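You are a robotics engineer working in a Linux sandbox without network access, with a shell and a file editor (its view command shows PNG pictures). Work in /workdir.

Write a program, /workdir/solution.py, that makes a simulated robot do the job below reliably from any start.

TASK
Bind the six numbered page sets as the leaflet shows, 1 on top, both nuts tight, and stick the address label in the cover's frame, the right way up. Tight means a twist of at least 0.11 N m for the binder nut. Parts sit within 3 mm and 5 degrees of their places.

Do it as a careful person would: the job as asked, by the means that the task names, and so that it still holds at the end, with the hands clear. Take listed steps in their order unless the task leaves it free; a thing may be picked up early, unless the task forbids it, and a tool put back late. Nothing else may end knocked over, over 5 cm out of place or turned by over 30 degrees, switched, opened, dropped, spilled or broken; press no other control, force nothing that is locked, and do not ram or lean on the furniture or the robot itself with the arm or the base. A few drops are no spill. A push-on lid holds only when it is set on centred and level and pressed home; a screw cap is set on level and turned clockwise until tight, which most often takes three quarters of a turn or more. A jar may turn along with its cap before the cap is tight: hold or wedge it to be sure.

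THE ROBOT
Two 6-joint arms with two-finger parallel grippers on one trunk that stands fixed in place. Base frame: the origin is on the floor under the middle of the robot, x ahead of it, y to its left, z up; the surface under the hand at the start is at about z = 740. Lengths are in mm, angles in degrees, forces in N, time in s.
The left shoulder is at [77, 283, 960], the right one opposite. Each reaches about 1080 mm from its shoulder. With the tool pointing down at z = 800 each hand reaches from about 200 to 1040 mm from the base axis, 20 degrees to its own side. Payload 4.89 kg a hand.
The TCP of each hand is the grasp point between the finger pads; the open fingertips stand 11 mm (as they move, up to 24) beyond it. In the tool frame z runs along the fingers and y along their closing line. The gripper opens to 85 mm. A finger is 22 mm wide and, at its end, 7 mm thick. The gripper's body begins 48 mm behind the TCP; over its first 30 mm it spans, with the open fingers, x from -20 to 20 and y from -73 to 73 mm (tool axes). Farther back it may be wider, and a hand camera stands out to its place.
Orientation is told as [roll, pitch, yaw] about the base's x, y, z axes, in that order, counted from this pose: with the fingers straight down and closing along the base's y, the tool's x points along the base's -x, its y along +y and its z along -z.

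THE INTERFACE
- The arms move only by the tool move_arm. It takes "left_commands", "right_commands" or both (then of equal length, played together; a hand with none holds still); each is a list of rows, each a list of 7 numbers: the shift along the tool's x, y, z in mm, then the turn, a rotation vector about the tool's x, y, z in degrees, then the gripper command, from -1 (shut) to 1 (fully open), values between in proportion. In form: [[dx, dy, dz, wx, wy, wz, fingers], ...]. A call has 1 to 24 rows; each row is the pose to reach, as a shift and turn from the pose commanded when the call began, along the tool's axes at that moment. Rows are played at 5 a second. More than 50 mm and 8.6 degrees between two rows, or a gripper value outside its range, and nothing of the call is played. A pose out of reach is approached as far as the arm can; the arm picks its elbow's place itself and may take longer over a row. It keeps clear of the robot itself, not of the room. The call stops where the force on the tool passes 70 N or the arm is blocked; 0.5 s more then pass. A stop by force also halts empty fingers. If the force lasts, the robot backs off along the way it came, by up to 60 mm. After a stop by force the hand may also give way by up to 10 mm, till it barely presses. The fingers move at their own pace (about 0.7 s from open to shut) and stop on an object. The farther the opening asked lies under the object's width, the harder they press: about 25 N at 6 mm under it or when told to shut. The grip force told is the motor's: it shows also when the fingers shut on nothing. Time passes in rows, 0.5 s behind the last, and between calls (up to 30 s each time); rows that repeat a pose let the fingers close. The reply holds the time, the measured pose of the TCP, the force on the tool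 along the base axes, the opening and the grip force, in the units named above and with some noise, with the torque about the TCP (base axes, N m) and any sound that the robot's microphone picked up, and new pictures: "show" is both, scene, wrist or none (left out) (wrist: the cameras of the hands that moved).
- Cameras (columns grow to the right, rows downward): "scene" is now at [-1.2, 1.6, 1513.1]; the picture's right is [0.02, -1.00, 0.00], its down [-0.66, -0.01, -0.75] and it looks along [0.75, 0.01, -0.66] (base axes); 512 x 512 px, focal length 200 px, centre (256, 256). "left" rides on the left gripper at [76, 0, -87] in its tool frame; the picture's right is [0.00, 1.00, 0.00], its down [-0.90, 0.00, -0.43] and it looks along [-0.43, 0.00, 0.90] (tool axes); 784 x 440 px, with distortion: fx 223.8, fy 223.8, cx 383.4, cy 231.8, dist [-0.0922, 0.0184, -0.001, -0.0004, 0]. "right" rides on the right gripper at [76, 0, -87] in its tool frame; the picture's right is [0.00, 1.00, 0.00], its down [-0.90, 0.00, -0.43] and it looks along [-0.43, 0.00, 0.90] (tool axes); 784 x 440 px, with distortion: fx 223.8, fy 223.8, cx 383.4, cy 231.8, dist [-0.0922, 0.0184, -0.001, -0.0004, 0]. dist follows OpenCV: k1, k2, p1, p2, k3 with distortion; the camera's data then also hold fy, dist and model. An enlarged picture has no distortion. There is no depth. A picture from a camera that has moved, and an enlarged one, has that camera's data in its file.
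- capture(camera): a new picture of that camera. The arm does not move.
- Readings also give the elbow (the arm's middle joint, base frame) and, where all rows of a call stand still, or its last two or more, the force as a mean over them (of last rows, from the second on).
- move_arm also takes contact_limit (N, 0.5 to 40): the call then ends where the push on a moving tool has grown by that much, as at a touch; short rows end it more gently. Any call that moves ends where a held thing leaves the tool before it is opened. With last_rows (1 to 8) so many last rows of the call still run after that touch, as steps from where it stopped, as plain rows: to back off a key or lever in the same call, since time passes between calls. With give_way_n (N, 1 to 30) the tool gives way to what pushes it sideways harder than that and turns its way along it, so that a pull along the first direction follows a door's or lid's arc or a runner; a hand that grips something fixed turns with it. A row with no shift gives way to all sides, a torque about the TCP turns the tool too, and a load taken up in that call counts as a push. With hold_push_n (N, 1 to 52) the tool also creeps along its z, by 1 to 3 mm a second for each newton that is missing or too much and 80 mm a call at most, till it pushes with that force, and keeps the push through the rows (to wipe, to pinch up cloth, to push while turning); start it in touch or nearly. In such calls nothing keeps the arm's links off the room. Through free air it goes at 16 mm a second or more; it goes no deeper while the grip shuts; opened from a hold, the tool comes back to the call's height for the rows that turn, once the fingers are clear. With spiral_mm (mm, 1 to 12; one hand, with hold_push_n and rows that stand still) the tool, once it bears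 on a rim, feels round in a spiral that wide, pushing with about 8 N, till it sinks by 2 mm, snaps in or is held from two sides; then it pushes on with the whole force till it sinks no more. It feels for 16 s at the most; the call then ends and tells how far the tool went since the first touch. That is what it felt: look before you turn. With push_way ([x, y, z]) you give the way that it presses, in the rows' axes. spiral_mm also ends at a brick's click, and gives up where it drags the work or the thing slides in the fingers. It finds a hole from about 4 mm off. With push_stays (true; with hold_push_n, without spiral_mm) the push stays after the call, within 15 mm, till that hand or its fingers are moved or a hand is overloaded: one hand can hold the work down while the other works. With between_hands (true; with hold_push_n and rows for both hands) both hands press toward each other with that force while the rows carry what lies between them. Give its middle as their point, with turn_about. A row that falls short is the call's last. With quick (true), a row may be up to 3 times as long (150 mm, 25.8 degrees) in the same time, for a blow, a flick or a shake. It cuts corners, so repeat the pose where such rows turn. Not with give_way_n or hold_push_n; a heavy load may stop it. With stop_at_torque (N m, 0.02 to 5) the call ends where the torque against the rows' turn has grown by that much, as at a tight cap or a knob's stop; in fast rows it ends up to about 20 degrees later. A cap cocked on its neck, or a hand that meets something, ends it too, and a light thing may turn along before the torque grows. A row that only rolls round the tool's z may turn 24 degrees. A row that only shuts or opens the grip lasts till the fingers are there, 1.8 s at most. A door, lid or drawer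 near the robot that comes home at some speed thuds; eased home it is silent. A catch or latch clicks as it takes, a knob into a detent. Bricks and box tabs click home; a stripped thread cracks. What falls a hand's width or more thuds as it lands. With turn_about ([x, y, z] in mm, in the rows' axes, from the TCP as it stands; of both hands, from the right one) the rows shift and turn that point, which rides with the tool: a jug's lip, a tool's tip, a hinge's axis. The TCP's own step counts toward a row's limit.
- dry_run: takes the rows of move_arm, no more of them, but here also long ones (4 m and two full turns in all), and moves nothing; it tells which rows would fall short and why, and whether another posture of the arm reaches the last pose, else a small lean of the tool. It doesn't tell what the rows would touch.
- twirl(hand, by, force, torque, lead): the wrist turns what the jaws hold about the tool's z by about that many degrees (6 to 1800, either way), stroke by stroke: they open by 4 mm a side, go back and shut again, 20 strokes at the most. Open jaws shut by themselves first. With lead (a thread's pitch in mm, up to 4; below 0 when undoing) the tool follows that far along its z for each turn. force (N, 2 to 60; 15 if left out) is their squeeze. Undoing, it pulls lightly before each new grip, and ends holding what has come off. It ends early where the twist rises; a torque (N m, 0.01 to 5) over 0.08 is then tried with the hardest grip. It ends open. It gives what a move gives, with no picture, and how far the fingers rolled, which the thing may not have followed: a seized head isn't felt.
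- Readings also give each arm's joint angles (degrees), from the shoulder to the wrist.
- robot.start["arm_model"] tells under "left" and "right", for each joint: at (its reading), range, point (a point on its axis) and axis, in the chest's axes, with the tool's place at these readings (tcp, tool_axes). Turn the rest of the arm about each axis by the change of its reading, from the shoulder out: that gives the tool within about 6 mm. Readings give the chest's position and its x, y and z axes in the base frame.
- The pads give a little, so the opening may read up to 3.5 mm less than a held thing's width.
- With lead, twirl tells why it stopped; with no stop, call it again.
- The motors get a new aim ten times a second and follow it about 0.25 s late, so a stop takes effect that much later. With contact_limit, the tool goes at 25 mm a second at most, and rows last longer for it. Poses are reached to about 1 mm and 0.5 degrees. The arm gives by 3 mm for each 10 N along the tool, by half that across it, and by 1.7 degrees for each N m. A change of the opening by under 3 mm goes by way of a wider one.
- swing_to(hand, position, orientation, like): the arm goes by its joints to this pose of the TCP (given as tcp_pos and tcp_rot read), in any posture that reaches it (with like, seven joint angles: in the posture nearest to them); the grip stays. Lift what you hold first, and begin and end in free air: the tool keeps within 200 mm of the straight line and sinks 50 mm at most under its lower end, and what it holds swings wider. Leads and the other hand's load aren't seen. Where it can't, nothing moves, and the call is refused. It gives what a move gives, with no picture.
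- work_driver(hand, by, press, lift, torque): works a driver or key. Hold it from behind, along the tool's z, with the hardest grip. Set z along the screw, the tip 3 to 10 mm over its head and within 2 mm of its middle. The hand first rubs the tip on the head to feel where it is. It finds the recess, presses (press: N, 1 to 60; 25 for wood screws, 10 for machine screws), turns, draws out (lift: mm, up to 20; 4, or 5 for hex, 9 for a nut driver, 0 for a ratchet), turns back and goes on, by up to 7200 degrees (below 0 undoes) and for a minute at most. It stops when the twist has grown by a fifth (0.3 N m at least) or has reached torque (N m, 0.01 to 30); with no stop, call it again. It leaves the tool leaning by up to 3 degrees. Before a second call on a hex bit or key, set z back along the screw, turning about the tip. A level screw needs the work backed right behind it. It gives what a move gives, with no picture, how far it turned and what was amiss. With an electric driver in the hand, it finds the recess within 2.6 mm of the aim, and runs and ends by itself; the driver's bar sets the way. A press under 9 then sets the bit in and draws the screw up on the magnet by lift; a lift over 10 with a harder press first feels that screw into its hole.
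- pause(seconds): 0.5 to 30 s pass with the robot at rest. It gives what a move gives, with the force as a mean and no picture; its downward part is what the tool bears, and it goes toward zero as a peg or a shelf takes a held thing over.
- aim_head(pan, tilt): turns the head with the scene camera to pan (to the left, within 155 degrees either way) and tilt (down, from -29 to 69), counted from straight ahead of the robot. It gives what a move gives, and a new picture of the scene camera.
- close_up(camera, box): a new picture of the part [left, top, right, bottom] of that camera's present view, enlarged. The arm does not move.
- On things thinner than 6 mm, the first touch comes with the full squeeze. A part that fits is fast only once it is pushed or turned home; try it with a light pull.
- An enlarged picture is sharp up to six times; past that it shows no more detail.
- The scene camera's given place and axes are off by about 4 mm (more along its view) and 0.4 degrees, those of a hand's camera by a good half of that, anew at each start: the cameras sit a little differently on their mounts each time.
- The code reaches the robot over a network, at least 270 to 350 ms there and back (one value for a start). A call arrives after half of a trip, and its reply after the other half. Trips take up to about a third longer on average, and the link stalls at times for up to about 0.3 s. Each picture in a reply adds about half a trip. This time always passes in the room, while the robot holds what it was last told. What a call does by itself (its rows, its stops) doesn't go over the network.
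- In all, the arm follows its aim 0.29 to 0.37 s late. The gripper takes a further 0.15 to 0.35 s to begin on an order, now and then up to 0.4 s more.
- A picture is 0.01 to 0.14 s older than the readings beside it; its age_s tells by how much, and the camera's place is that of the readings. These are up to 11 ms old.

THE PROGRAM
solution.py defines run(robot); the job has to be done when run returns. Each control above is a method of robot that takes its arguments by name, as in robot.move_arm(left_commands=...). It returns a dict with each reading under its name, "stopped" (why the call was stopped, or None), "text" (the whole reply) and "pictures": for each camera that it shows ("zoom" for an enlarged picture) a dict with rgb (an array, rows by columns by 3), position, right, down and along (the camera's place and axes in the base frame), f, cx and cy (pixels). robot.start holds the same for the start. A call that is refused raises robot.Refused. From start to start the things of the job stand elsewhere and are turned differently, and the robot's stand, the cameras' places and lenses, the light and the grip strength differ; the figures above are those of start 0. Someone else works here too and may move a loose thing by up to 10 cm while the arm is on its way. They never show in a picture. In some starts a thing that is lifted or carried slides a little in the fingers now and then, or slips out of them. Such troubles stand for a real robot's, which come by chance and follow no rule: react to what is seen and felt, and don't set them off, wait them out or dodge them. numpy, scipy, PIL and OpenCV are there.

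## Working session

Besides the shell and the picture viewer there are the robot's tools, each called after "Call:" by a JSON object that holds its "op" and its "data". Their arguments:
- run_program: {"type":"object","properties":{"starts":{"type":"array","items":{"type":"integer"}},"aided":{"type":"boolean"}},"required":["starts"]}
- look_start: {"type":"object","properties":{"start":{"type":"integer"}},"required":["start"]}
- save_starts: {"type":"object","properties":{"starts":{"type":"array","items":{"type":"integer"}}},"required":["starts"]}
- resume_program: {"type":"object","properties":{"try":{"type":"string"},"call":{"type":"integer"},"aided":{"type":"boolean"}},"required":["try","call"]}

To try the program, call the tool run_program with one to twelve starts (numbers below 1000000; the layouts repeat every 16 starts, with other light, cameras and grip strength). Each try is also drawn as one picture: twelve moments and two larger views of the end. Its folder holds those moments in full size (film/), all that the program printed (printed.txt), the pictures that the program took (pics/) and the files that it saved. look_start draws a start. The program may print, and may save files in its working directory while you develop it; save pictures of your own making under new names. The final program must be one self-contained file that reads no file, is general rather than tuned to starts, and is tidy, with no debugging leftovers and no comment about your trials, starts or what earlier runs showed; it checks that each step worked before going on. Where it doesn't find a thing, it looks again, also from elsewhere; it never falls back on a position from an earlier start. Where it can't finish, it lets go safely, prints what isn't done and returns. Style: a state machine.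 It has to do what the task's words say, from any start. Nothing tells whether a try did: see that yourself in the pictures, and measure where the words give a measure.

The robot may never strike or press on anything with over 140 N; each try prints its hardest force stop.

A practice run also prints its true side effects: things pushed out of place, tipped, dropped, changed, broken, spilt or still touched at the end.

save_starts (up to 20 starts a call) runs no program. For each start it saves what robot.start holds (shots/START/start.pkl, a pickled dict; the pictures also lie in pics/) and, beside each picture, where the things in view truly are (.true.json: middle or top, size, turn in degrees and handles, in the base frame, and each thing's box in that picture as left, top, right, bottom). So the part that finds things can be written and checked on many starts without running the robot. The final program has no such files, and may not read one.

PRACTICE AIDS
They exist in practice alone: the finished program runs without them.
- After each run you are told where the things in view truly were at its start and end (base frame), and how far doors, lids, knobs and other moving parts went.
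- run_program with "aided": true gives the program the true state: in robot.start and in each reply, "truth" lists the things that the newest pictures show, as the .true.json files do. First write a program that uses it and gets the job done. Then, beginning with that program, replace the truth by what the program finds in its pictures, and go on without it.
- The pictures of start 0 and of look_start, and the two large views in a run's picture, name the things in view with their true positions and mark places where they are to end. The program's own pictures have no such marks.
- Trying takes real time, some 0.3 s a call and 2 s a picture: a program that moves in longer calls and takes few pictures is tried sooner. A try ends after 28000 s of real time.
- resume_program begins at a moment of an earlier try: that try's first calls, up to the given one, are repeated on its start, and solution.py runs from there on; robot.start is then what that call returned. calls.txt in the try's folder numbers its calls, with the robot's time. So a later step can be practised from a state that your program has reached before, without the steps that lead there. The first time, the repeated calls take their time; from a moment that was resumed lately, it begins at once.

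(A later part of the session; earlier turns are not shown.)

View /workdir/runs/035_start5/film.png

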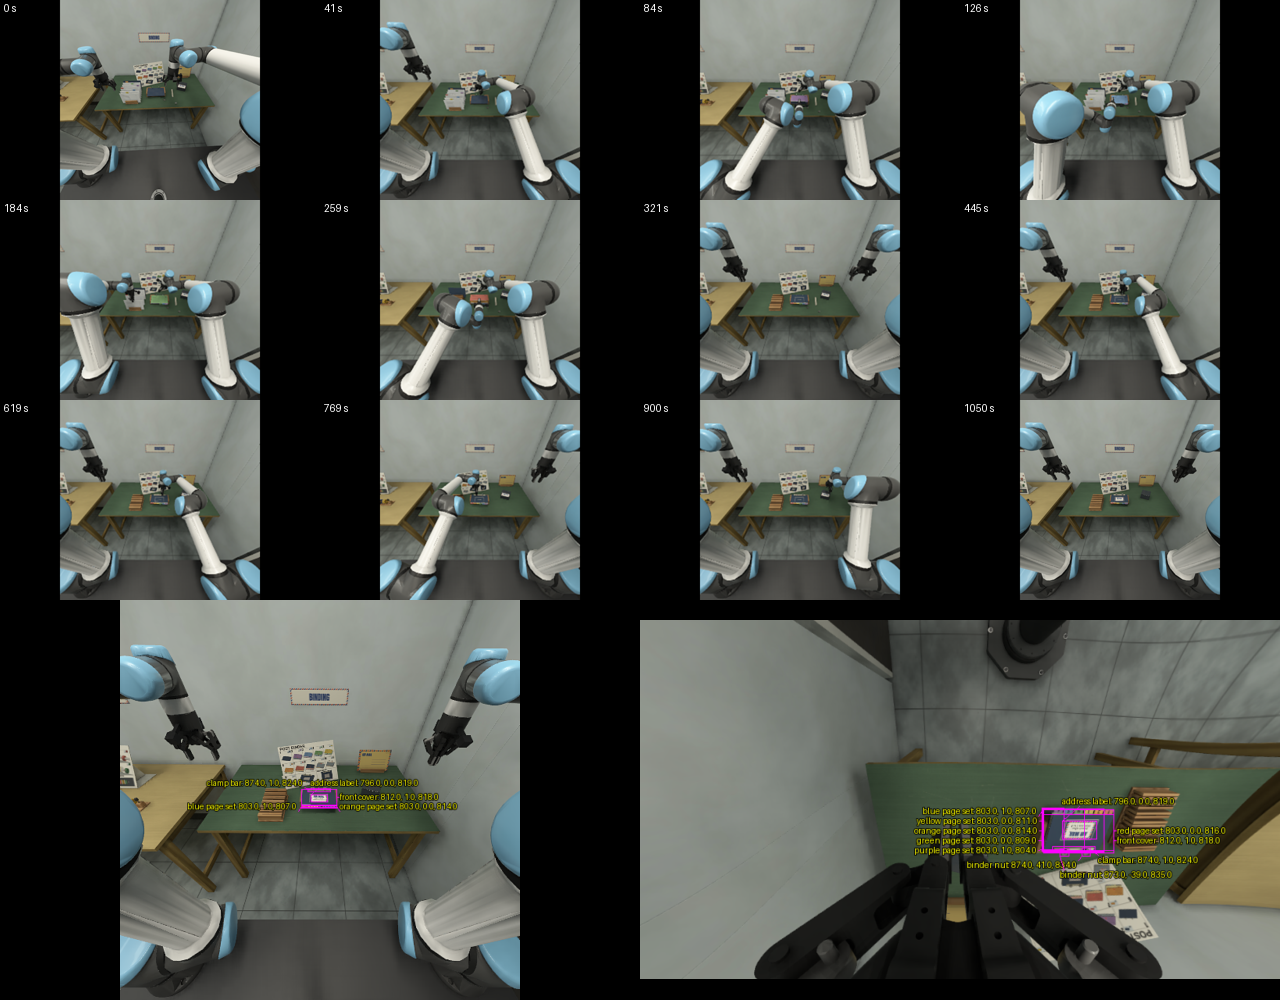

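```bash
cd /workdir; ls; wc -l src/*.py; cat mk.sh; cat src/a_base.py
```

```text
dev
mk.sh
pics
runs
shots
solution.py
src
start0
  233 src/a_base.py
  277 src/b_vision.py
  201 src/c_rig.py
  694 src/d_job.py
   58 src/z_dev.py
 1463 total
#!/bin/bash
# mk.sh [run_folder call]  -> dev build, optionally resuming
cd /workdir; cat src/a_base.py src/b_vision.py src/c_rig.py src/d_job.py src/z_dev.py > solution.py
if [ -n "$1" ]; then L=$(grep "^$2 " runs/$1/states.txt | tail -1 | cut -d' ' -f2-); echo "RESUME = ($2, $L)" >> solution.py; fi
python3 -c "import ast;ast.parse(open('/workdir/solution.py').read())"
"""Bind six numbered page sets in a post binder and stick the address label on its cover.

Lengths are in mm, angles in degrees, forces in N and torques in N m, all in the base frame.
"""
import itertools
import math
from collections import Counter, namedtuple

import cv2
import numpy as np
from scipy.optimize import least_squares
from scipy.spatial.transform import Rotation

X, Y, Z = np.eye(3)
LEFT, RIGHT = "left", "right"

# The robot.
SHOULDER = {LEFT: np.array([60.0, 420.0, 960.0]), RIGHT: np.array([60.0, -420.0, 960.0])}
WRIST_ASIDE = {LEFT: -134.0, RIGHT: 134.0}
ARM_LENGTH = 817.0
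ARM_FOLDED = 290.0
SPIN_LIMIT = 171.0
FINGERS_DOWN = np.diag([-1.0, 1.0, -1.0])
FINGERTIP = 23.5                    # beyond the TCP, with the fingers nearly shut
CAMERA_AT = np.array([76.0, 0.0, -87.0])
CAMERA_AXES = np.array([[0.0, -0.9026, -0.4305], [1.0, 0.0, 0.0], [0.0, -0.4305, 0.9026]])
WATCHING = (-150, 240, 30)          # spin, distance and least tilt of a hand that watches the posts

# Heights at the workplace, and the parts' sizes.
TABLE = 740.0
TABLE_EDGE = 272.0                  # in front of the posts
BACK_COVER = 802.0
POST_RIM = 834.3                    # where a post's rounded tip begins
POST_TOP = 836.0
POST_BEHIND = 62.0                  # from the binder's middle
POST_ASIDE = 40.0
SHEET_THICK = 2.45
SHEET_DEPTH = 148.0
HOLE_INSET = 12.0
COVER_TOP = 819.3
FRAME_AHEAD = 78.0                  # from the posts
SLOT_PITCH, SLOT_RISE, FIRST_SLOT_TOP = 34.0, 4.0, 896.0
TAB_HEIGHT = 18.0
BAR_THICK, BAR_WIDTH = 9.0, 18.0
NUT_THICK, NUT_WIDTH = 13.0, 24.0
NUT_START = 833.0                   # a nut's underside where the thread begins
THREAD_PITCH = 0.8
LABEL_ON_FEEDER = 816.0
TIGHT = 0.125                       # a little over the 0.11 asked for

# The sheets in the leaflet's order. Colours are the log ratios red/green and blue/green
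# and the log brightness over the table's.
Sheet = namedtuple("Sheet", "name tab_aside colour")
SHEETS = (
    Sheet("page set 6", -87.5, (0.20, 0.27, 0.55)),
    Sheet("page set 5", -52.5, (-0.21, 0.20, 0.55)),
    Sheet("page set 4", -17.5, (-0.22, -0.32, 0.45)),
    Sheet("page set 3", 17.5, (0.10, -0.63, 0.45)),
    Sheet("page set 2", 52.5, (0.31, -0.53, 0.40)),
    Sheet("page set 1", 87.5, (0.52, -0.11, 0.25)),
    Sheet("front cover", None, (-0.20, 0.27, -0.45)),
)


class Setback(Exception):
    """A step did not work out."""


# ---------------------------------------------------------------- geometry

def vec(*values):
    return np.array(values, float)


def norm(vector):
    return float(np.linalg.norm(vector))


def turn(axis, degrees):
    return Rotation.from_rotvec(axis * math.radians(degrees)).as_matrix()


def turn_vector(matrix):
    return np.degrees(Rotation.from_matrix(matrix).as_rotvec())


def bearing(vector):
    return math.degrees(math.atan2(vector[1], vector[0]))


def polyline(corners, step=20.0):
    return [point for a, b in zip(corners, corners[1:]) for point in np.linspace(a, b, int(norm(b - a) / step) + 2)]


class Pose(namedtuple("Pose", "p R")):
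    """A position and the three axes, as columns, of a hand or a thing."""

    def __matmul__(self, other):
        return Pose(self.p + self.R @ other.p, self.R @ other.R)

    def inverse(self):
        return Pose(-self.R.T @ self.p, self.R.T)

    def at(self, *local):
        return self.p + self.R @ local

    def moved(self, shift):
        return Pose(self.p + shift, self.R)

    def toward(self, goal, share):
        return Pose(self.p + share * (goal.p - self.p), self.R @ turn(turn_vector(self.R.T @ goal.R), share))

    def at_height(self, z):
        return self.moved((z - self.p[2]) * Z)

    @property
    def yaw(self):
        return bearing(self.R[:, 0])


def level(x=0.0, y=0.0, z=0.0, yaw=0.0):
    return Pose(vec(x, y, z), turn(Z, yaw))


def tool_axes(heading, tilt, spin):
    """Fingers tilted from straight down toward heading; spin 0 puts the camera on the underside."""
    return turn(Z, heading) @ turn(Y, -tilt) @ turn(Z, spin) @ FINGERS_DOWN


def other(hand):
    return LEFT if hand == RIGHT else RIGHT


def outward(hand, point):
    return bearing(point - SHOULDER[hand])


def posture(hand, pose):
    """The reach that the arm has to spare at this pose, and the angle of its last joint."""
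    wrist = pose.at(0, 0, -242) - SHOULDER[hand]
    aside = WRIST_ASIDE[hand]
    swing = math.atan2(wrist[1], wrist[0]) - math.asin(aside / max(norm(wrist[:2]), 200))
    across = vec(-math.sin(swing), math.cos(swing), 0)
    link = np.cross(across, pose.R[:, 2])
    link /= norm(link)
    spare = ARM_LENGTH - norm(wrist + 100 * link - aside * across)
    return spare, -bearing(pose.R.T @ link)


def reachable(hand, pose, spare=4.0):
    reach, spin = posture(hand, pose)
    return spare <= reach <= ARM_LENGTH - ARM_FOLDED and abs(spin) <= SPIN_LIMIT


def within_reach(hand, pose):
    """The pose, drawn toward the shoulder as far as the arm needs."""
    inward = -turn(Z, outward(hand, pose.p)) @ X
    for _ in range(4):
        pose = pose.moved(inward * max(0.0, 10 - posture(hand, pose)[0]))
    return pose


def between(hand, start, end, step=45.0):
    """Rows from start to end, going the way round that the last joint allows."""
    spin_a, spin_b = posture(hand, start)[1], posture(hand, end)[1]
    unspun = start.R @ turn(Z, -spin_a)
    swing = turn_vector(unspun.T @ end.R @ turn(Z, -spin_b))
    angle = norm(swing + (spin_b - spin_a) * Z)
    count = max(1, math.ceil(norm(end.p - start.p) / step), math.ceil(angle / 8.3))
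    return [Pose(start.p + (end.p - start.p) * t,
                 unspun @ turn(swing, t) @ turn(Z, spin_a + (spin_b - spin_a) * t))
            for t in np.arange(1, count + 1) / count]


def route(hand, start, ways, step=45.0):
    return [row for a, b in zip([start, *ways], ways) for row in between(hand, a, b, step)]


def hand_spheres(opening):
    """The hand's shape as rows of x, y, z and radius in the tool frame."""
    pad = opening / 2
    knuckle = vec(pad + 25, -27 - pad ** 2 / 140)
    elbow = vec(55.5 + pad / 4, -63.5 - pad / 2)
    finger = [(x, pad + 4, z, 4) for x in (-7, 7) for z in (19, 8, -3)]
    finger += [(x, y, z, 7) for x in (-7, 7) for y, z in ((pad + 9, -16), knuckle, (knuckle + elbow) / 2, elbow)]
    finger.append((0, 22, -62, 22))
    body = [(0, 0, z, 42) for z in range(-105, -280, -35)] + [(81, 0, -97, 31), (48, 0, -110, 22)]
    return np.array(finger + [(x, -y, z, r) for x, y, z, r in finger] + body, float)


class Box(namedtuple("Box", "pose half")):
    """An obstacle."""

    def gap(self, centres, radii):
        beyond = np.abs((centres - self.pose.p) @ self.pose.R) - self.half
        distance = np.linalg.norm(beyond.clip(0), axis=1) + beyond.max(axis=1).clip(None, 0)
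        return float((distance - radii).min())


def block(pose, back, front, aside, top, bottom=TABLE):
    """An upright obstacle, measured from a pose."""
    middle = (pose @ level((back + front) / 2)).at_height((bottom + top) / 2)
    return Box(middle, vec((back - front) / 2, aside, (top - bottom) / 2))


def clearance(poses, spheres, boxes):
    """The smallest gap between a hand at these poses and the obstacles or the table."""
    centres = np.vstack([pose.p + spheres[:, :3] @ pose.R.T for pose in poses])
    radii = np.tile(spheres[:, 3], len(poses))
    over_table = (centres[:, 2] - radii - TABLE)[radii > 10].min(initial=99)
    return min([over_table] + [box.gap(centres, radii) for box in boxes])


def pinch(tilt, spin):
    """The hand's pose for holding a flat part, counted from the middle of the part's underside."""
    axes = tool_axes(0, tilt, spin)
    tip = vec(min(6, tilt / 4), 0, 1.8 + 11 * math.sin(math.radians(tilt)))
    return Pose(tip - FINGERTIP * axes[:, 2], axes)


def pressing(point, axes):
    """The hand's pose with the lowest edge of its shut fingertips at a point."""
    lowest = -np.sign(axes[2].round(2)) * (11, 7, 0) + FINGERTIP * Z
    return Pose(point - axes @ lowest, axes)


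def corridor(hand, pose, way=Z):
    """Poses that lead from a grasp into free air: first along a way, then up."""
    out = pose.moved(55 * way / way[2])
    higher = [within_reach(hand, out.at_height(pose.p[2] + rise)) for rise in (105, 150)]
    return [pose, pose.moved(20 * way), within_reach(hand, out), *higher]
```

```bash
cd /workdir; cat src/b_vision.py
```

```text
# ---------------------------------------------------------------- pictures

class Picture:
    """An undistorted picture as white-balanced log colours, with its camera's pose."""

    def __init__(self, data, camera, usual):
        self.camera = camera
        self.focal, self.centre = data["f"], vec(data["cx"], data["cy"])
        colours = log_colours(data)
        cast = (usual[2] - usual[0]) / 2
        self.colours = colours - np.float32([-cast, 0, cast]) - table_colour(colours, usual).mean()

    def flat(self, plane, a, b):
        """The colours at the points a, b of a plane, and whether the picture shows them."""
        points = plane.p + a[..., None] * plane.R[:, 0] + b[..., None] * plane.R[:, 1]
        local = (points - self.camera.p) @ self.camera.R
        pixels = self.centre - 0.5 + self.focal * local[..., :2] / local[..., 2:].clip(1)
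        shown = ((pixels >= 0) & (pixels < self.colours.shape[1::-1])).all(axis=-1)
        colours = cv2.remap(self.colours, pixels.clip(-9, 9999).astype(np.float32), None,
                            cv2.INTER_LINEAR, borderMode=cv2.BORDER_REPLICATE)
        return colours, shown

    def ray(self, point, origin, normal):
        """Where the line of sight through a point meets another plane."""
        way = point - self.camera.p
        return self.camera.p + way * ((origin - self.camera.p) @ normal) / (way @ normal)


def log_colours(data):
    return np.log(data["rgb"].astype(np.float32) + 10)


def table_like(colours):
    green = colours[..., 1] - (colours[..., 0] + colours[..., 2]) / 2
    return ((green - 0.06) / 0.1).clip(0, 1)


def table_colour(colours, usual=np.float32([4.2, 4.4, 4.2])):
    """The colour of the dark green table in a picture, or the usual one if too little of it shows."""
    table = colours[(table_like(colours) > 0.9) & (colours[..., 1] < usual[1] + 0.35)]
    return np.median(table, axis=0) if len(table) > 500 else usual


def untinted(colours):
    return ((0.35 - np.abs(colours[..., 2] - colours[..., 0])) / 0.2).clip(0, 1)


def pale_on_table(colours, res):
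    table = table_like(colours)
    return (1 - table) * untinted(colours) * (colours[..., 0] / 0.35).clip(0, 1) - table


def grey_on_table(colours, res):
    table = table_like(colours)
    return (1 - table) * untinted(colours) - table


def bright(colours, res):
    return (colours[..., 0] / 0.5 - 0.3).clip(0, 1)


def blue_on_orange(colours, res):
    return (colours[..., 2] - colours[..., 0]).clip(-0.5, 0.4)


def redness(colours, res):
    return colours[..., 0]


def spots(colours, res):
    """How much each point differs from the surface around it."""
    coded = (colours * 70 + 128).clip(0, 255).astype(np.uint8)
    around = (cv2.medianBlur(coded, int(7.5 / res) * 2 + 1) - np.float32(127.5)) / 70
    return np.linalg.norm(cv2.GaussianBlur(colours, (0, 0), 1) - around, axis=-1).clip(0, 0.4) / 0.4


def edges(colours, res):
    """The direction of the edges, as the cosine and sine of twice its angle; shadows count less."""
    tints = cv2.GaussianBlur(colours - 0.85 * colours.mean(axis=-1, keepdims=True), (0, 0), 1.3)
    along_b, along_a = np.gradient(tints, res, axis=(0, 1))
    doubled = ((along_a + 1j * along_b) ** 2).sum(axis=-1)
    strength = cv2.GaussianBlur((along_a ** 2 + along_b ** 2).sum(axis=-1), (0, 0), 0.7 / res)
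    return np.dstack([doubled.real, doubled.imag]) / (strength[..., None] + 0.001)


def likeness(colours, colour):
    red = colours[..., 0] - colours[..., 1] - colour[0]
    blue = colours[..., 2] - colours[..., 1] - colour[1]
    bright = colours.mean(axis=-1) - colour[2]
    return np.exp(-(red ** 2 + blue ** 2) / 0.03 - bright ** 2 / 0.5)


def rim(distance, width):
    """Weights that compare a band inside an outline with a band outside it."""
    return -distance * np.exp(-distance ** 2 / (2 * width ** 2))


def rectangle(a, b, half_a, half_b):
    return np.maximum(np.abs(a) - half_a, np.abs(b) - half_b)


def island(distance, shore):
    """Weights that compare all of a thing with the ground around it, leaving out its sides."""
    return (distance < 0) - 1.0 * ((distance > shore) & (distance < shore + 10))


def leaflet_foot(a, b):
    return rim(rectangle(a - 100, b, 100, 210), 12) * (a < 60)


def frame_line(a, b):
    off = rectangle(a, b, 39.4, 56.4) / 1.2
    return (1 - off ** 2) * np.exp(-off ** 2 / 2)


def label_far_left(a, b):
    return rim(rectangle(a, b, 34, 50), 1.2) * (a > -20) * (b > -30)


# What to look for: a feature of the colours, weights over the thing's outline,
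# half the size of that pattern, and the size of a cell.
Shape = namedtuple("Shape", "feature weights half res")
BINDER = Shape(blue_on_orange, lambda a, b: rim(rectangle(a, b, 76, 107), 5), (90, 120), 3.0)
LEAFLET = Shape(pale_on_table, leaflet_foot, (60, 240), 6.0)
BAR = Shape(pale_on_table, lambda a, b: island(rectangle(a, b, 73, 8), 8), (92, 27), 2.0)
NUT = Shape(grey_on_table, lambda a, b: island(np.hypot(a, b) - 11, 7), (29, 29), 2.0)
BAR_ON_COVER = Shape(redness, lambda a, b: rim(rectangle(a, b, 75, 9), 1.5), (80, 14), 0.7)
LABEL = Shape(bright, lambda a, b: island(rectangle(a, b, 33, 49), 3), (47, 63), 3.0)
LABEL_EDGES = Shape(redness, lambda a, b: rim(rectangle(a, b, 34, 50), 1.0), (37, 53), 0.4)
LABEL_CORNER = Shape(redness, label_far_left, (38, 54), 0.4)
FRAME = Shape(redness, frame_line, (44, 61), 0.4)
HOLE_PAIR = Shape(spots, lambda a, b: rim(np.hypot(a, np.abs(b) - POST_ASIDE) - 3.4, 1.0), (7, 47), 0.5)
HOLE = Shape(spots, lambda a, b: rim(np.hypot(a, b) - 3.4, 0.35), (8, 8), 0.15)
NUT_HOLE = Shape(spots, lambda a, b: rim(np.hypot(a, b) - 3.0, 0.4), (8, 8), 0.15)

Hit = namedtuple("Hit", "score pose")


def lying(sheet):
    """The shape of a sheet that lies flat, and so in brighter light than in the rack."""
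    return Shape(lambda colours, res: likeness(colours, np.add(sheet.colour, (0, 0, 0.3))),
                 lambda a, b: rim(rectangle(a, b, SHEET_DEPTH / 2, 105.5), 2.5), (82, 113), 1.0)


def grid(half, res):
    return np.meshgrid(*[np.arange(-n, n + 1) * res for n in np.ceil(np.array(half) / res)])


def summit(scores):
    """The highest cell of a map, to a fraction of a cell, counted from the map's middle."""
    row, column = np.unravel_index(scores.argmax(), scores.shape)
    place = []
    for line, k in ((scores[row], column), (scores[:, column], row)):
        bend = line[k - 1] - 2 * line[k] + line[k + 1] if 0 < k < len(line) - 1 else 0
        place.append(k - (len(line) - 1) / 2 + ((line[k - 1] - line[k + 1]) / (2 * bend) if bend else 0))
    return vec(*place), (row, column)


def find(picture, shape, plane, reach, angles=(0,), count=1):
    """The best places for a shape that lies in a plane, within reach of the plane's origin."""
    half = np.max([np.abs(turn(Z, angle)[:2, :2]) @ shape.half for angle in angles], axis=0)
    colours, shown = picture.flat(plane, *grid(half + reach, shape.res))
    feature = shape.feature(colours, shape.res).astype(np.float32)
    feature[~shown] = np.median(feature)
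    a, b = grid(half, shape.res)
    maps = []
    for angle in np.radians(angles):
        cos, sin = math.cos(angle), math.sin(angle)
        weights = shape.weights(a * cos + b * sin, b * cos - a * sin)
        weights /= np.where(weights > 0, weights.clip(0).sum(), (-weights).clip(0).sum())
        maps.append(cv2.matchTemplate(feature, weights.astype(np.float32), cv2.TM_CCORR))
    best, which = np.max(maps, axis=0), np.argmax(maps, axis=0)
    hits = []
    for _ in range(count):
        place, cell = summit(best)
        hits.append(Hit(float(best[cell]), plane @ level(*place * shape.res, 0, angles[which[cell]])))
        cv2.circle(best, (int(cell[1]), int(cell[0])), int(min(shape.half) / shape.res), -1.0, -1)
    return hits


def span(limit, step):
    return np.arange(-limit, limit + step / 2, step)


def pair_pose(first, second, normal):
    """The pose midway between two holes or posts, with y from the first to the second."""
    along = (second - first) / norm(second - first)
    return Pose((first + second) / 2, np.column_stack([np.cross(along, normal), along, normal]))


def find_holes(picture, plane, reach, turned):
    """The pose of a part's two holes, or None. Their spacing tells how far away they are."""
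    rough = find(picture, HOLE_PAIR, plane, reach, span(turned, 1))[0].pose
    holes = [find(picture, HOLE, rough @ level(0, side * POST_ASIDE), 3.5)[0] for side in (-1, 1)]
    scale = 2 * POST_ASIDE / norm(holes[1].pose.p - holes[0].pose.p)
    if min(hole.score for hole in holes) > 0.25 and abs(scale - 1) < 0.07:
        eye = picture.camera.p
        return pair_pose(*[eye + scale * (hole.pose.p - eye) for hole in holes], plane.R[:, 2])
    return None


def tip_outline(picture, tip, width):
    """Weights for the edges of a post's upper end, as the camera sees it."""
    foot = complex(*tip.inverse().at(*picture.ray(tip.p - 6 * Z, tip.p, Z))[:2])

    def weights(a, b):
        share = ((a + 1j * b) / foot).real.clip(0, 1)
        off_axis = a + 1j * b - share * foot
        doubled = np.exp(2j * np.angle(off_axis) - (abs(off_axis) - 2.5) ** 2 / (2 * width ** 2)) * (share < 1)
        return np.dstack([doubled.real, doubled.imag])

    return weights


def find_post_tips(picture, posts, reach):
    """The tips of the right and the left post, or None."""
    right, left = (tip_outline(picture, posts @ level(0, side * POST_ASIDE), 0.5) for side in (-1, 1))
    pair = Shape(edges, lambda a, b: right(a, b + POST_ASIDE) + left(a, b - POST_ASIDE), (8, 48), 0.3)
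    rough = find(picture, pair, posts, reach, span(reach / 8, 0.5))[0].pose
    guesses = [rough @ level(0, side * POST_ASIDE) for side in (-1, 1)]
    tips = [find(picture, Shape(edges, tip_outline(picture, guess, 0.15), (7, 7), 0.15), guess, 2)[0] for guess in guesses]
    NOTE("tips", tips[0].score, tips[1].score)
    if min(tip.score for tip in tips) > 1.4 and abs(norm(tips[1].pose.p - tips[0].pose.p) - 2 * POST_ASIDE) < 4:
        return [tip.pose.p for tip in tips]
    return None


def find_rack(picture, around, reach):
    """The pose of the rack's first slot and the slot of each sheet, read from the tabs; or None."""
    res = 2.0
    a, b = grid(reach, res)

    def evidence(sheet, slot):
        tab = sheet.tab_aside is not None
        height = FIRST_SLOT_TOP + slot * SLOT_RISE + (TAB_HEIGHT / 2 if tab else -6)
        plane = around.at_height(height) @ level(slot * SLOT_PITCH, sheet.tab_aside if tab else 0)
        colours, shown = picture.flat(plane, a, b)
        match = np.float32(likeness(colours, sheet.colour) * shown)
        return cv2.GaussianBlur(match, (0, 0), 4, sigmaY=5, borderType=cv2.BORDER_CONSTANT)

    maps = np.array([[evidence(sheet, slot) for slot in range(len(SHEETS))] for sheet in SHEETS])
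    _, (row, column) = summit(np.log(maps.max(axis=1) + 0.02).sum(axis=0))
    scores = maps[:, :, row, column]
    slots = [int(slot) for slot in scores[:-1].argmax(axis=1)]
    slots += [slot for slot in range(len(SHEETS)) if slot not in slots]
    if len(slots) != len(SHEETS) or scores[range(len(SHEETS)), slots].min() < 0.12:
        return None
    near = np.hypot(a - a[row, column], b - b[row, column]) < 12
    model = np.array([(slot * SLOT_PITCH, sheet.tab_aside) for sheet, slot in zip(SHEETS[:-1], slots)])
    seen = model + [summit(maps[k, slot] * near)[0] * res for k, slot in enumerate(slots[:-1])]
    fit = least_squares(lambda v: (model @ turn(Z, v[2])[:2, :2].T + v[:2] - seen).ravel(),
                        [a[row, column], b[row, column], 0], loss="soft_l1").x
    return around @ level(fit[0], fit[1], 0, fit[2]), slots


def fit_mount(sightings, posts):
    """A hand camera's offset on its mount and the posts' pose, from views of the posts' tips."""
    def unpack(v):
        return Pose(v[:3], turn(v[3:6], 1)), posts @ level(v[6], v[7], 0, v[8])

    def misfit(v):
        mount, true_posts = unpack(v)
        errors = []
        for camera, tips in sightings:
            true_camera = camera @ mount
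            for side, tip in zip((-1, 1), tips):
                way = true_camera.R @ camera.R.T @ (tip - camera.p)
                seen = true_camera.p + way * (POST_RIM - true_camera.p[2]) / way[2]
                errors += list((seen - true_posts.at(0, side * POST_ASIDE, 0))[:2] / 0.15)
        return np.r_[errors, v[:3] / 2, v[3:6] / 0.25]

    fit = least_squares(misfit, np.zeros(9))
    if np.abs(fit.fun[:-6]).max() > 7:
        raise Setback("the views of the posts disagree")
    return unpack(fit.x)
```

```bash
cd /workdir; cat src/c_rig.py
```

```text
# ---------------------------------------------------------------- arms and cameras

class Rig:
    """The robot's controls in terms of poses, with what is known to stand in the way."""

    def __init__(self, robot):
        self.robot = robot
        self.now = robot.start
        self.lens = dict(robot.start["pictures"])
        self.table = {camera: table_colour(log_colours(data)) for camera, data in self.lens.items()}
        self.mount = {LEFT: level(), RIGHT: level()}
        self.opening = {LEFT: 85.0, RIGHT: 85.0}
        self.aim = {hand: self.pose(hand) for hand in (LEFT, RIGHT)}    # the commanded poses
        self.obstacles = {}

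    def call(self, control, **arguments):
        try:
            self.now = {**self.now, **getattr(self.robot, control)(**arguments)}
        except self.robot.Refused as refusal:
            raise Setback(f"{control} was refused: {refusal}") from refusal
        return self.now

    def pose(self, hand):
        axes = Rotation.from_euler("xyz", self.now[hand + "_tcp_rot"], degrees=True).as_matrix()
        return Pose(vec(*self.now[hand + "_tcp_pos"]), axes @ FINGERS_DOWN)

    def width(self, hand):
        return self.now[hand + "_width"]

    def force(self, hand):
        return vec(*self.now[hand + "_contact_force"])

    def torque(self, hand, about):
        lever = (self.pose(hand).p - about) / 1000
        return vec(*self.now[hand + "_ft_torque"]) + np.cross(lever, self.force(hand))

    def play(self, hand, poses, **options):
        """Pass through poses that are a row apart. Returns why the arm stopped early, or None."""
        for first in range(0, len(poses), 24):
            batch = poses[first:first + 24]
            steps = [self.aim[hand].inverse() @ pose for pose in batch]
            rows = [[float(v) for v in (*step.p, *turn_vector(step.R), self.opening[hand] / 42.5 - 1)]
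                    for step in steps]
            stopped = self.call("move_arm", **{hand + "_commands": rows}, **options)["stopped"]
            if stopped or "hold_push_n" in options:
                self.aim[hand] = self.pose(hand)
            else:
                self.track(hand, batch[-1])
            if stopped:
                return stopped
            if norm(self.pose(hand).p - batch[-1].p) > 15:
                raise Setback(f"the {hand} arm fell short")
        return None

    def track(self, hand, goal):
        """Keep the commanded pose true to the measured one, unless a load bends the arm."""
        bent = norm(self.force(hand)) > 3.5
        self.aim[hand] = goal.toward(self.pose(hand), 0 if bent else 0.3 if self.arrived(hand, goal) else 1)

    def arrived(self, hand, goal):
        miss = goal.inverse() @ self.pose(hand)
        return norm(miss.p) < 2.5 and norm(turn_vector(miss.R)) < 1.2

    def follow(self, hand, poses, **options):
        """Pass through poses where nothing should stop the arm."""
        stopped = self.play(hand, poses, **options)
        if stopped:
            raise Setback(stopped)

    def move(self, hand, *ways, step=45.0, rest=0):
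        self.follow(hand, route(hand, self.aim[hand], ways, step) + [ways[-1]] * rest)

    def shift(self, hand, by, **options):
        self.move(hand, self.aim[hand].moved(by), **options)

    def touch(self, hand, goal, limit, step=3.0):
        """Move gently toward a goal until something is met. Returns the way left then, else None."""
        start = self.aim[hand]
        if not self.play(hand, route(hand, start, [goal], step), contact_limit=limit):
            return None
        way = goal.p - start.p
        share = (self.pose(hand).p - start.p) @ way / (way @ way)
        self.aim[hand] = start.toward(goal, share)
        return (1 - share) * norm(way)

    def lower(self, hand, depth, limit, step=3.0):
        return self.touch(hand, self.aim[hand].moved(-depth * Z), limit, step)

    def settle(self, hand, goal, point):
        """Go to a pose in free air, making up for the arm's sideways error at a point of the tool frame."""
        if self.touch(hand, goal, 4, step=5) is not None:
            raise Setback("the part in hand met something")
        for _ in range(3):
            error = (goal.at(*point) - self.pose(hand).at(*point)) * (1, 1, 0)
            if norm(error) < 0.55 or norm(self.force(hand)) > 3.5:
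                break
            self.shift(hand, error)
        NOTE("settled", goal.at(*point) - self.pose(hand).at(*point))

    def pushing(self, hand, force):
        """The options for a call in which the hand keeps pushing straight down."""
        return {"hold_push_n": force, "push_way": [float(v) for v in -self.aim[hand].R[2]]}

    def wipe(self, hand, ways, force):
        """Slide the hand along a surface that it presses on."""
        rows = [self.aim[hand]] * 3 + route(hand, self.aim[hand], ways, 6)
        for first in range(0, len(rows), 24):
            batch = [row.at_height(self.aim[hand].p[2]) for row in rows[first:first + 24]]
            self.follow(hand, batch, **self.pushing(hand, force))

    def feel_for_hole(self, hand):
        self.play(hand, [self.aim[hand]] * 3, spiral_mm=4, **self.pushing(hand, 6))
        NOTE(self.now["text"][-400:])

    def fingers(self, hand, opening):
        self.opening[hand] = opening
        self.call("move_arm", **{hand + "_commands": [[0, 0, 0, 0, 0, 0, opening / 42.5 - 1]] * 2})
        return self.width(hand)

    def room(self, poses, opening, load=()):
        """The clearance of a hand at these poses; load holds spheres for what it carries."""
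        return clearance(poses, np.vstack([hand_spheres(opening), *load]), self.obstacles.values())

    def travel(self, hand, goal, load=()):
        """Go to a pose by the simplest way that keeps clear of the obstacles."""
        start, home = self.aim[hand], self.home(hand)

        def raised(pose, height, back=0.0):
            return within_reach(hand, pose.at_height(max(pose.p[2], height)).moved(-back * X))

        def spare(ways):
            return self.room(route(hand, start, ways, 30), self.opening[hand], load)

        choices = [[goal]] + [[raised(start, height, back), raised(goal, height, back), goal]
                              for height, back in ((930, 0), (1000, 60), (1080, 150))]
        choices.append([raised(start, 1080, 150), home, raised(goal, 1080, 150), goal])
        wanted = min(25, self.room([start, goal], self.opening[hand], load) - 2)
        ways = max(choices, key=lambda ways: min(wanted, spare(ways)))
        self.move(hand, *[within_reach(hand, row) for row in route(hand, start, ways, 40)[:-1]], goal)

    def home(self, hand):
        """Where a hand waits, out of the other's way and of the head camera's view."""
        return Pose(vec(560, SHOULDER[hand][1], 1220), tool_axes(0, 0, 0))

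    def park(self, *hands):
        for hand in hands:
            if norm(self.pose(hand).p - self.home(hand).p) > 20:
                self.travel(hand, self.home(hand))

    def withdraw(self, hand):
        """Let go, and draw the hand back along its fingers and up into free air."""
        if self.pose(hand).p[2] < 940:
            if self.opening[hand] == 0 and self.width(hand) > 0.6:
                self.fingers(hand, self.width(hand) + 12)
            start = self.aim[hand]
            back = within_reach(hand, start @ level(z=-45))
            self.move(hand, back, within_reach(hand, back.moved(70 * Z)), step=15)

    def viewpoint(self, hand, point, spin, distance, least_tilt):
        """A pose from which the hand's camera looks at a point."""
        sight = CAMERA_AXES @ vec(0, -0.087, 0.996)
        for farther, tilt in itertools.product((0, 40, 80, 160), range(least_tilt, 60, 3)):
            axes = tool_axes(outward(hand, point), tilt, spin)
            pose = Pose(point - axes @ (CAMERA_AT + (distance + farther) * sight), axes)
            if reachable(hand, pose, 15) and self.room([pose], 85) > 15:
                return pose
        return None

    def visit(self, hand, point, *view):
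        """Bring a hand, open, to look at a point, with the other one out of the way. Returns whether it could."""
        pose = self.viewpoint(hand, point, *view)
        if pose:
            self.park(other(hand))
            self.opening[hand] = 85.0
            self.travel(hand, pose)
        return pose is not None

    def aim_head(self, pan, tilt):
        self.lens["scene"] = self.call("aim_head", pan=pan, tilt=tilt)["pictures"]["scene"]

    def look(self, camera, point, radius):
        """An enlarged picture of what lies within a radius of a point."""
        lens = self.lens[camera]
        if camera == "scene":
            eye = Pose(vec(*lens["position"]), np.column_stack([lens["right"], lens["down"], lens["along"]]))
        else:
            self.call("pause", seconds=0.5)
            eye = self.pose(camera) @ Pose(CAMERA_AT, CAMERA_AXES) @ self.mount[camera]
        local = eye.inverse().at(*point)
        slope = local[:2] / local[2]
        k1, k2 = lens.get("dist", (0, 0))[:2]
        square = min(slope @ slope, 3.0)
        middle = vec(lens["cx"], lens["cy"]) + lens["f"] * slope * (1 + k1 * square + k2 * square ** 2)
        size = vec(*lens["rgb"].shape[1::-1])
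        half = size * np.clip(lens["f"] * radius / local[2] / size[1], 1 / 12, 0.498)
        middle = middle.clip(half, size - half)
        box = [int(round(v)) for v in (*(middle - half), *(middle + half))]
        data = self.call("close_up", camera=camera, box=box)["pictures"]["zoom"]
        return Picture(data, eye, self.table[camera])
```

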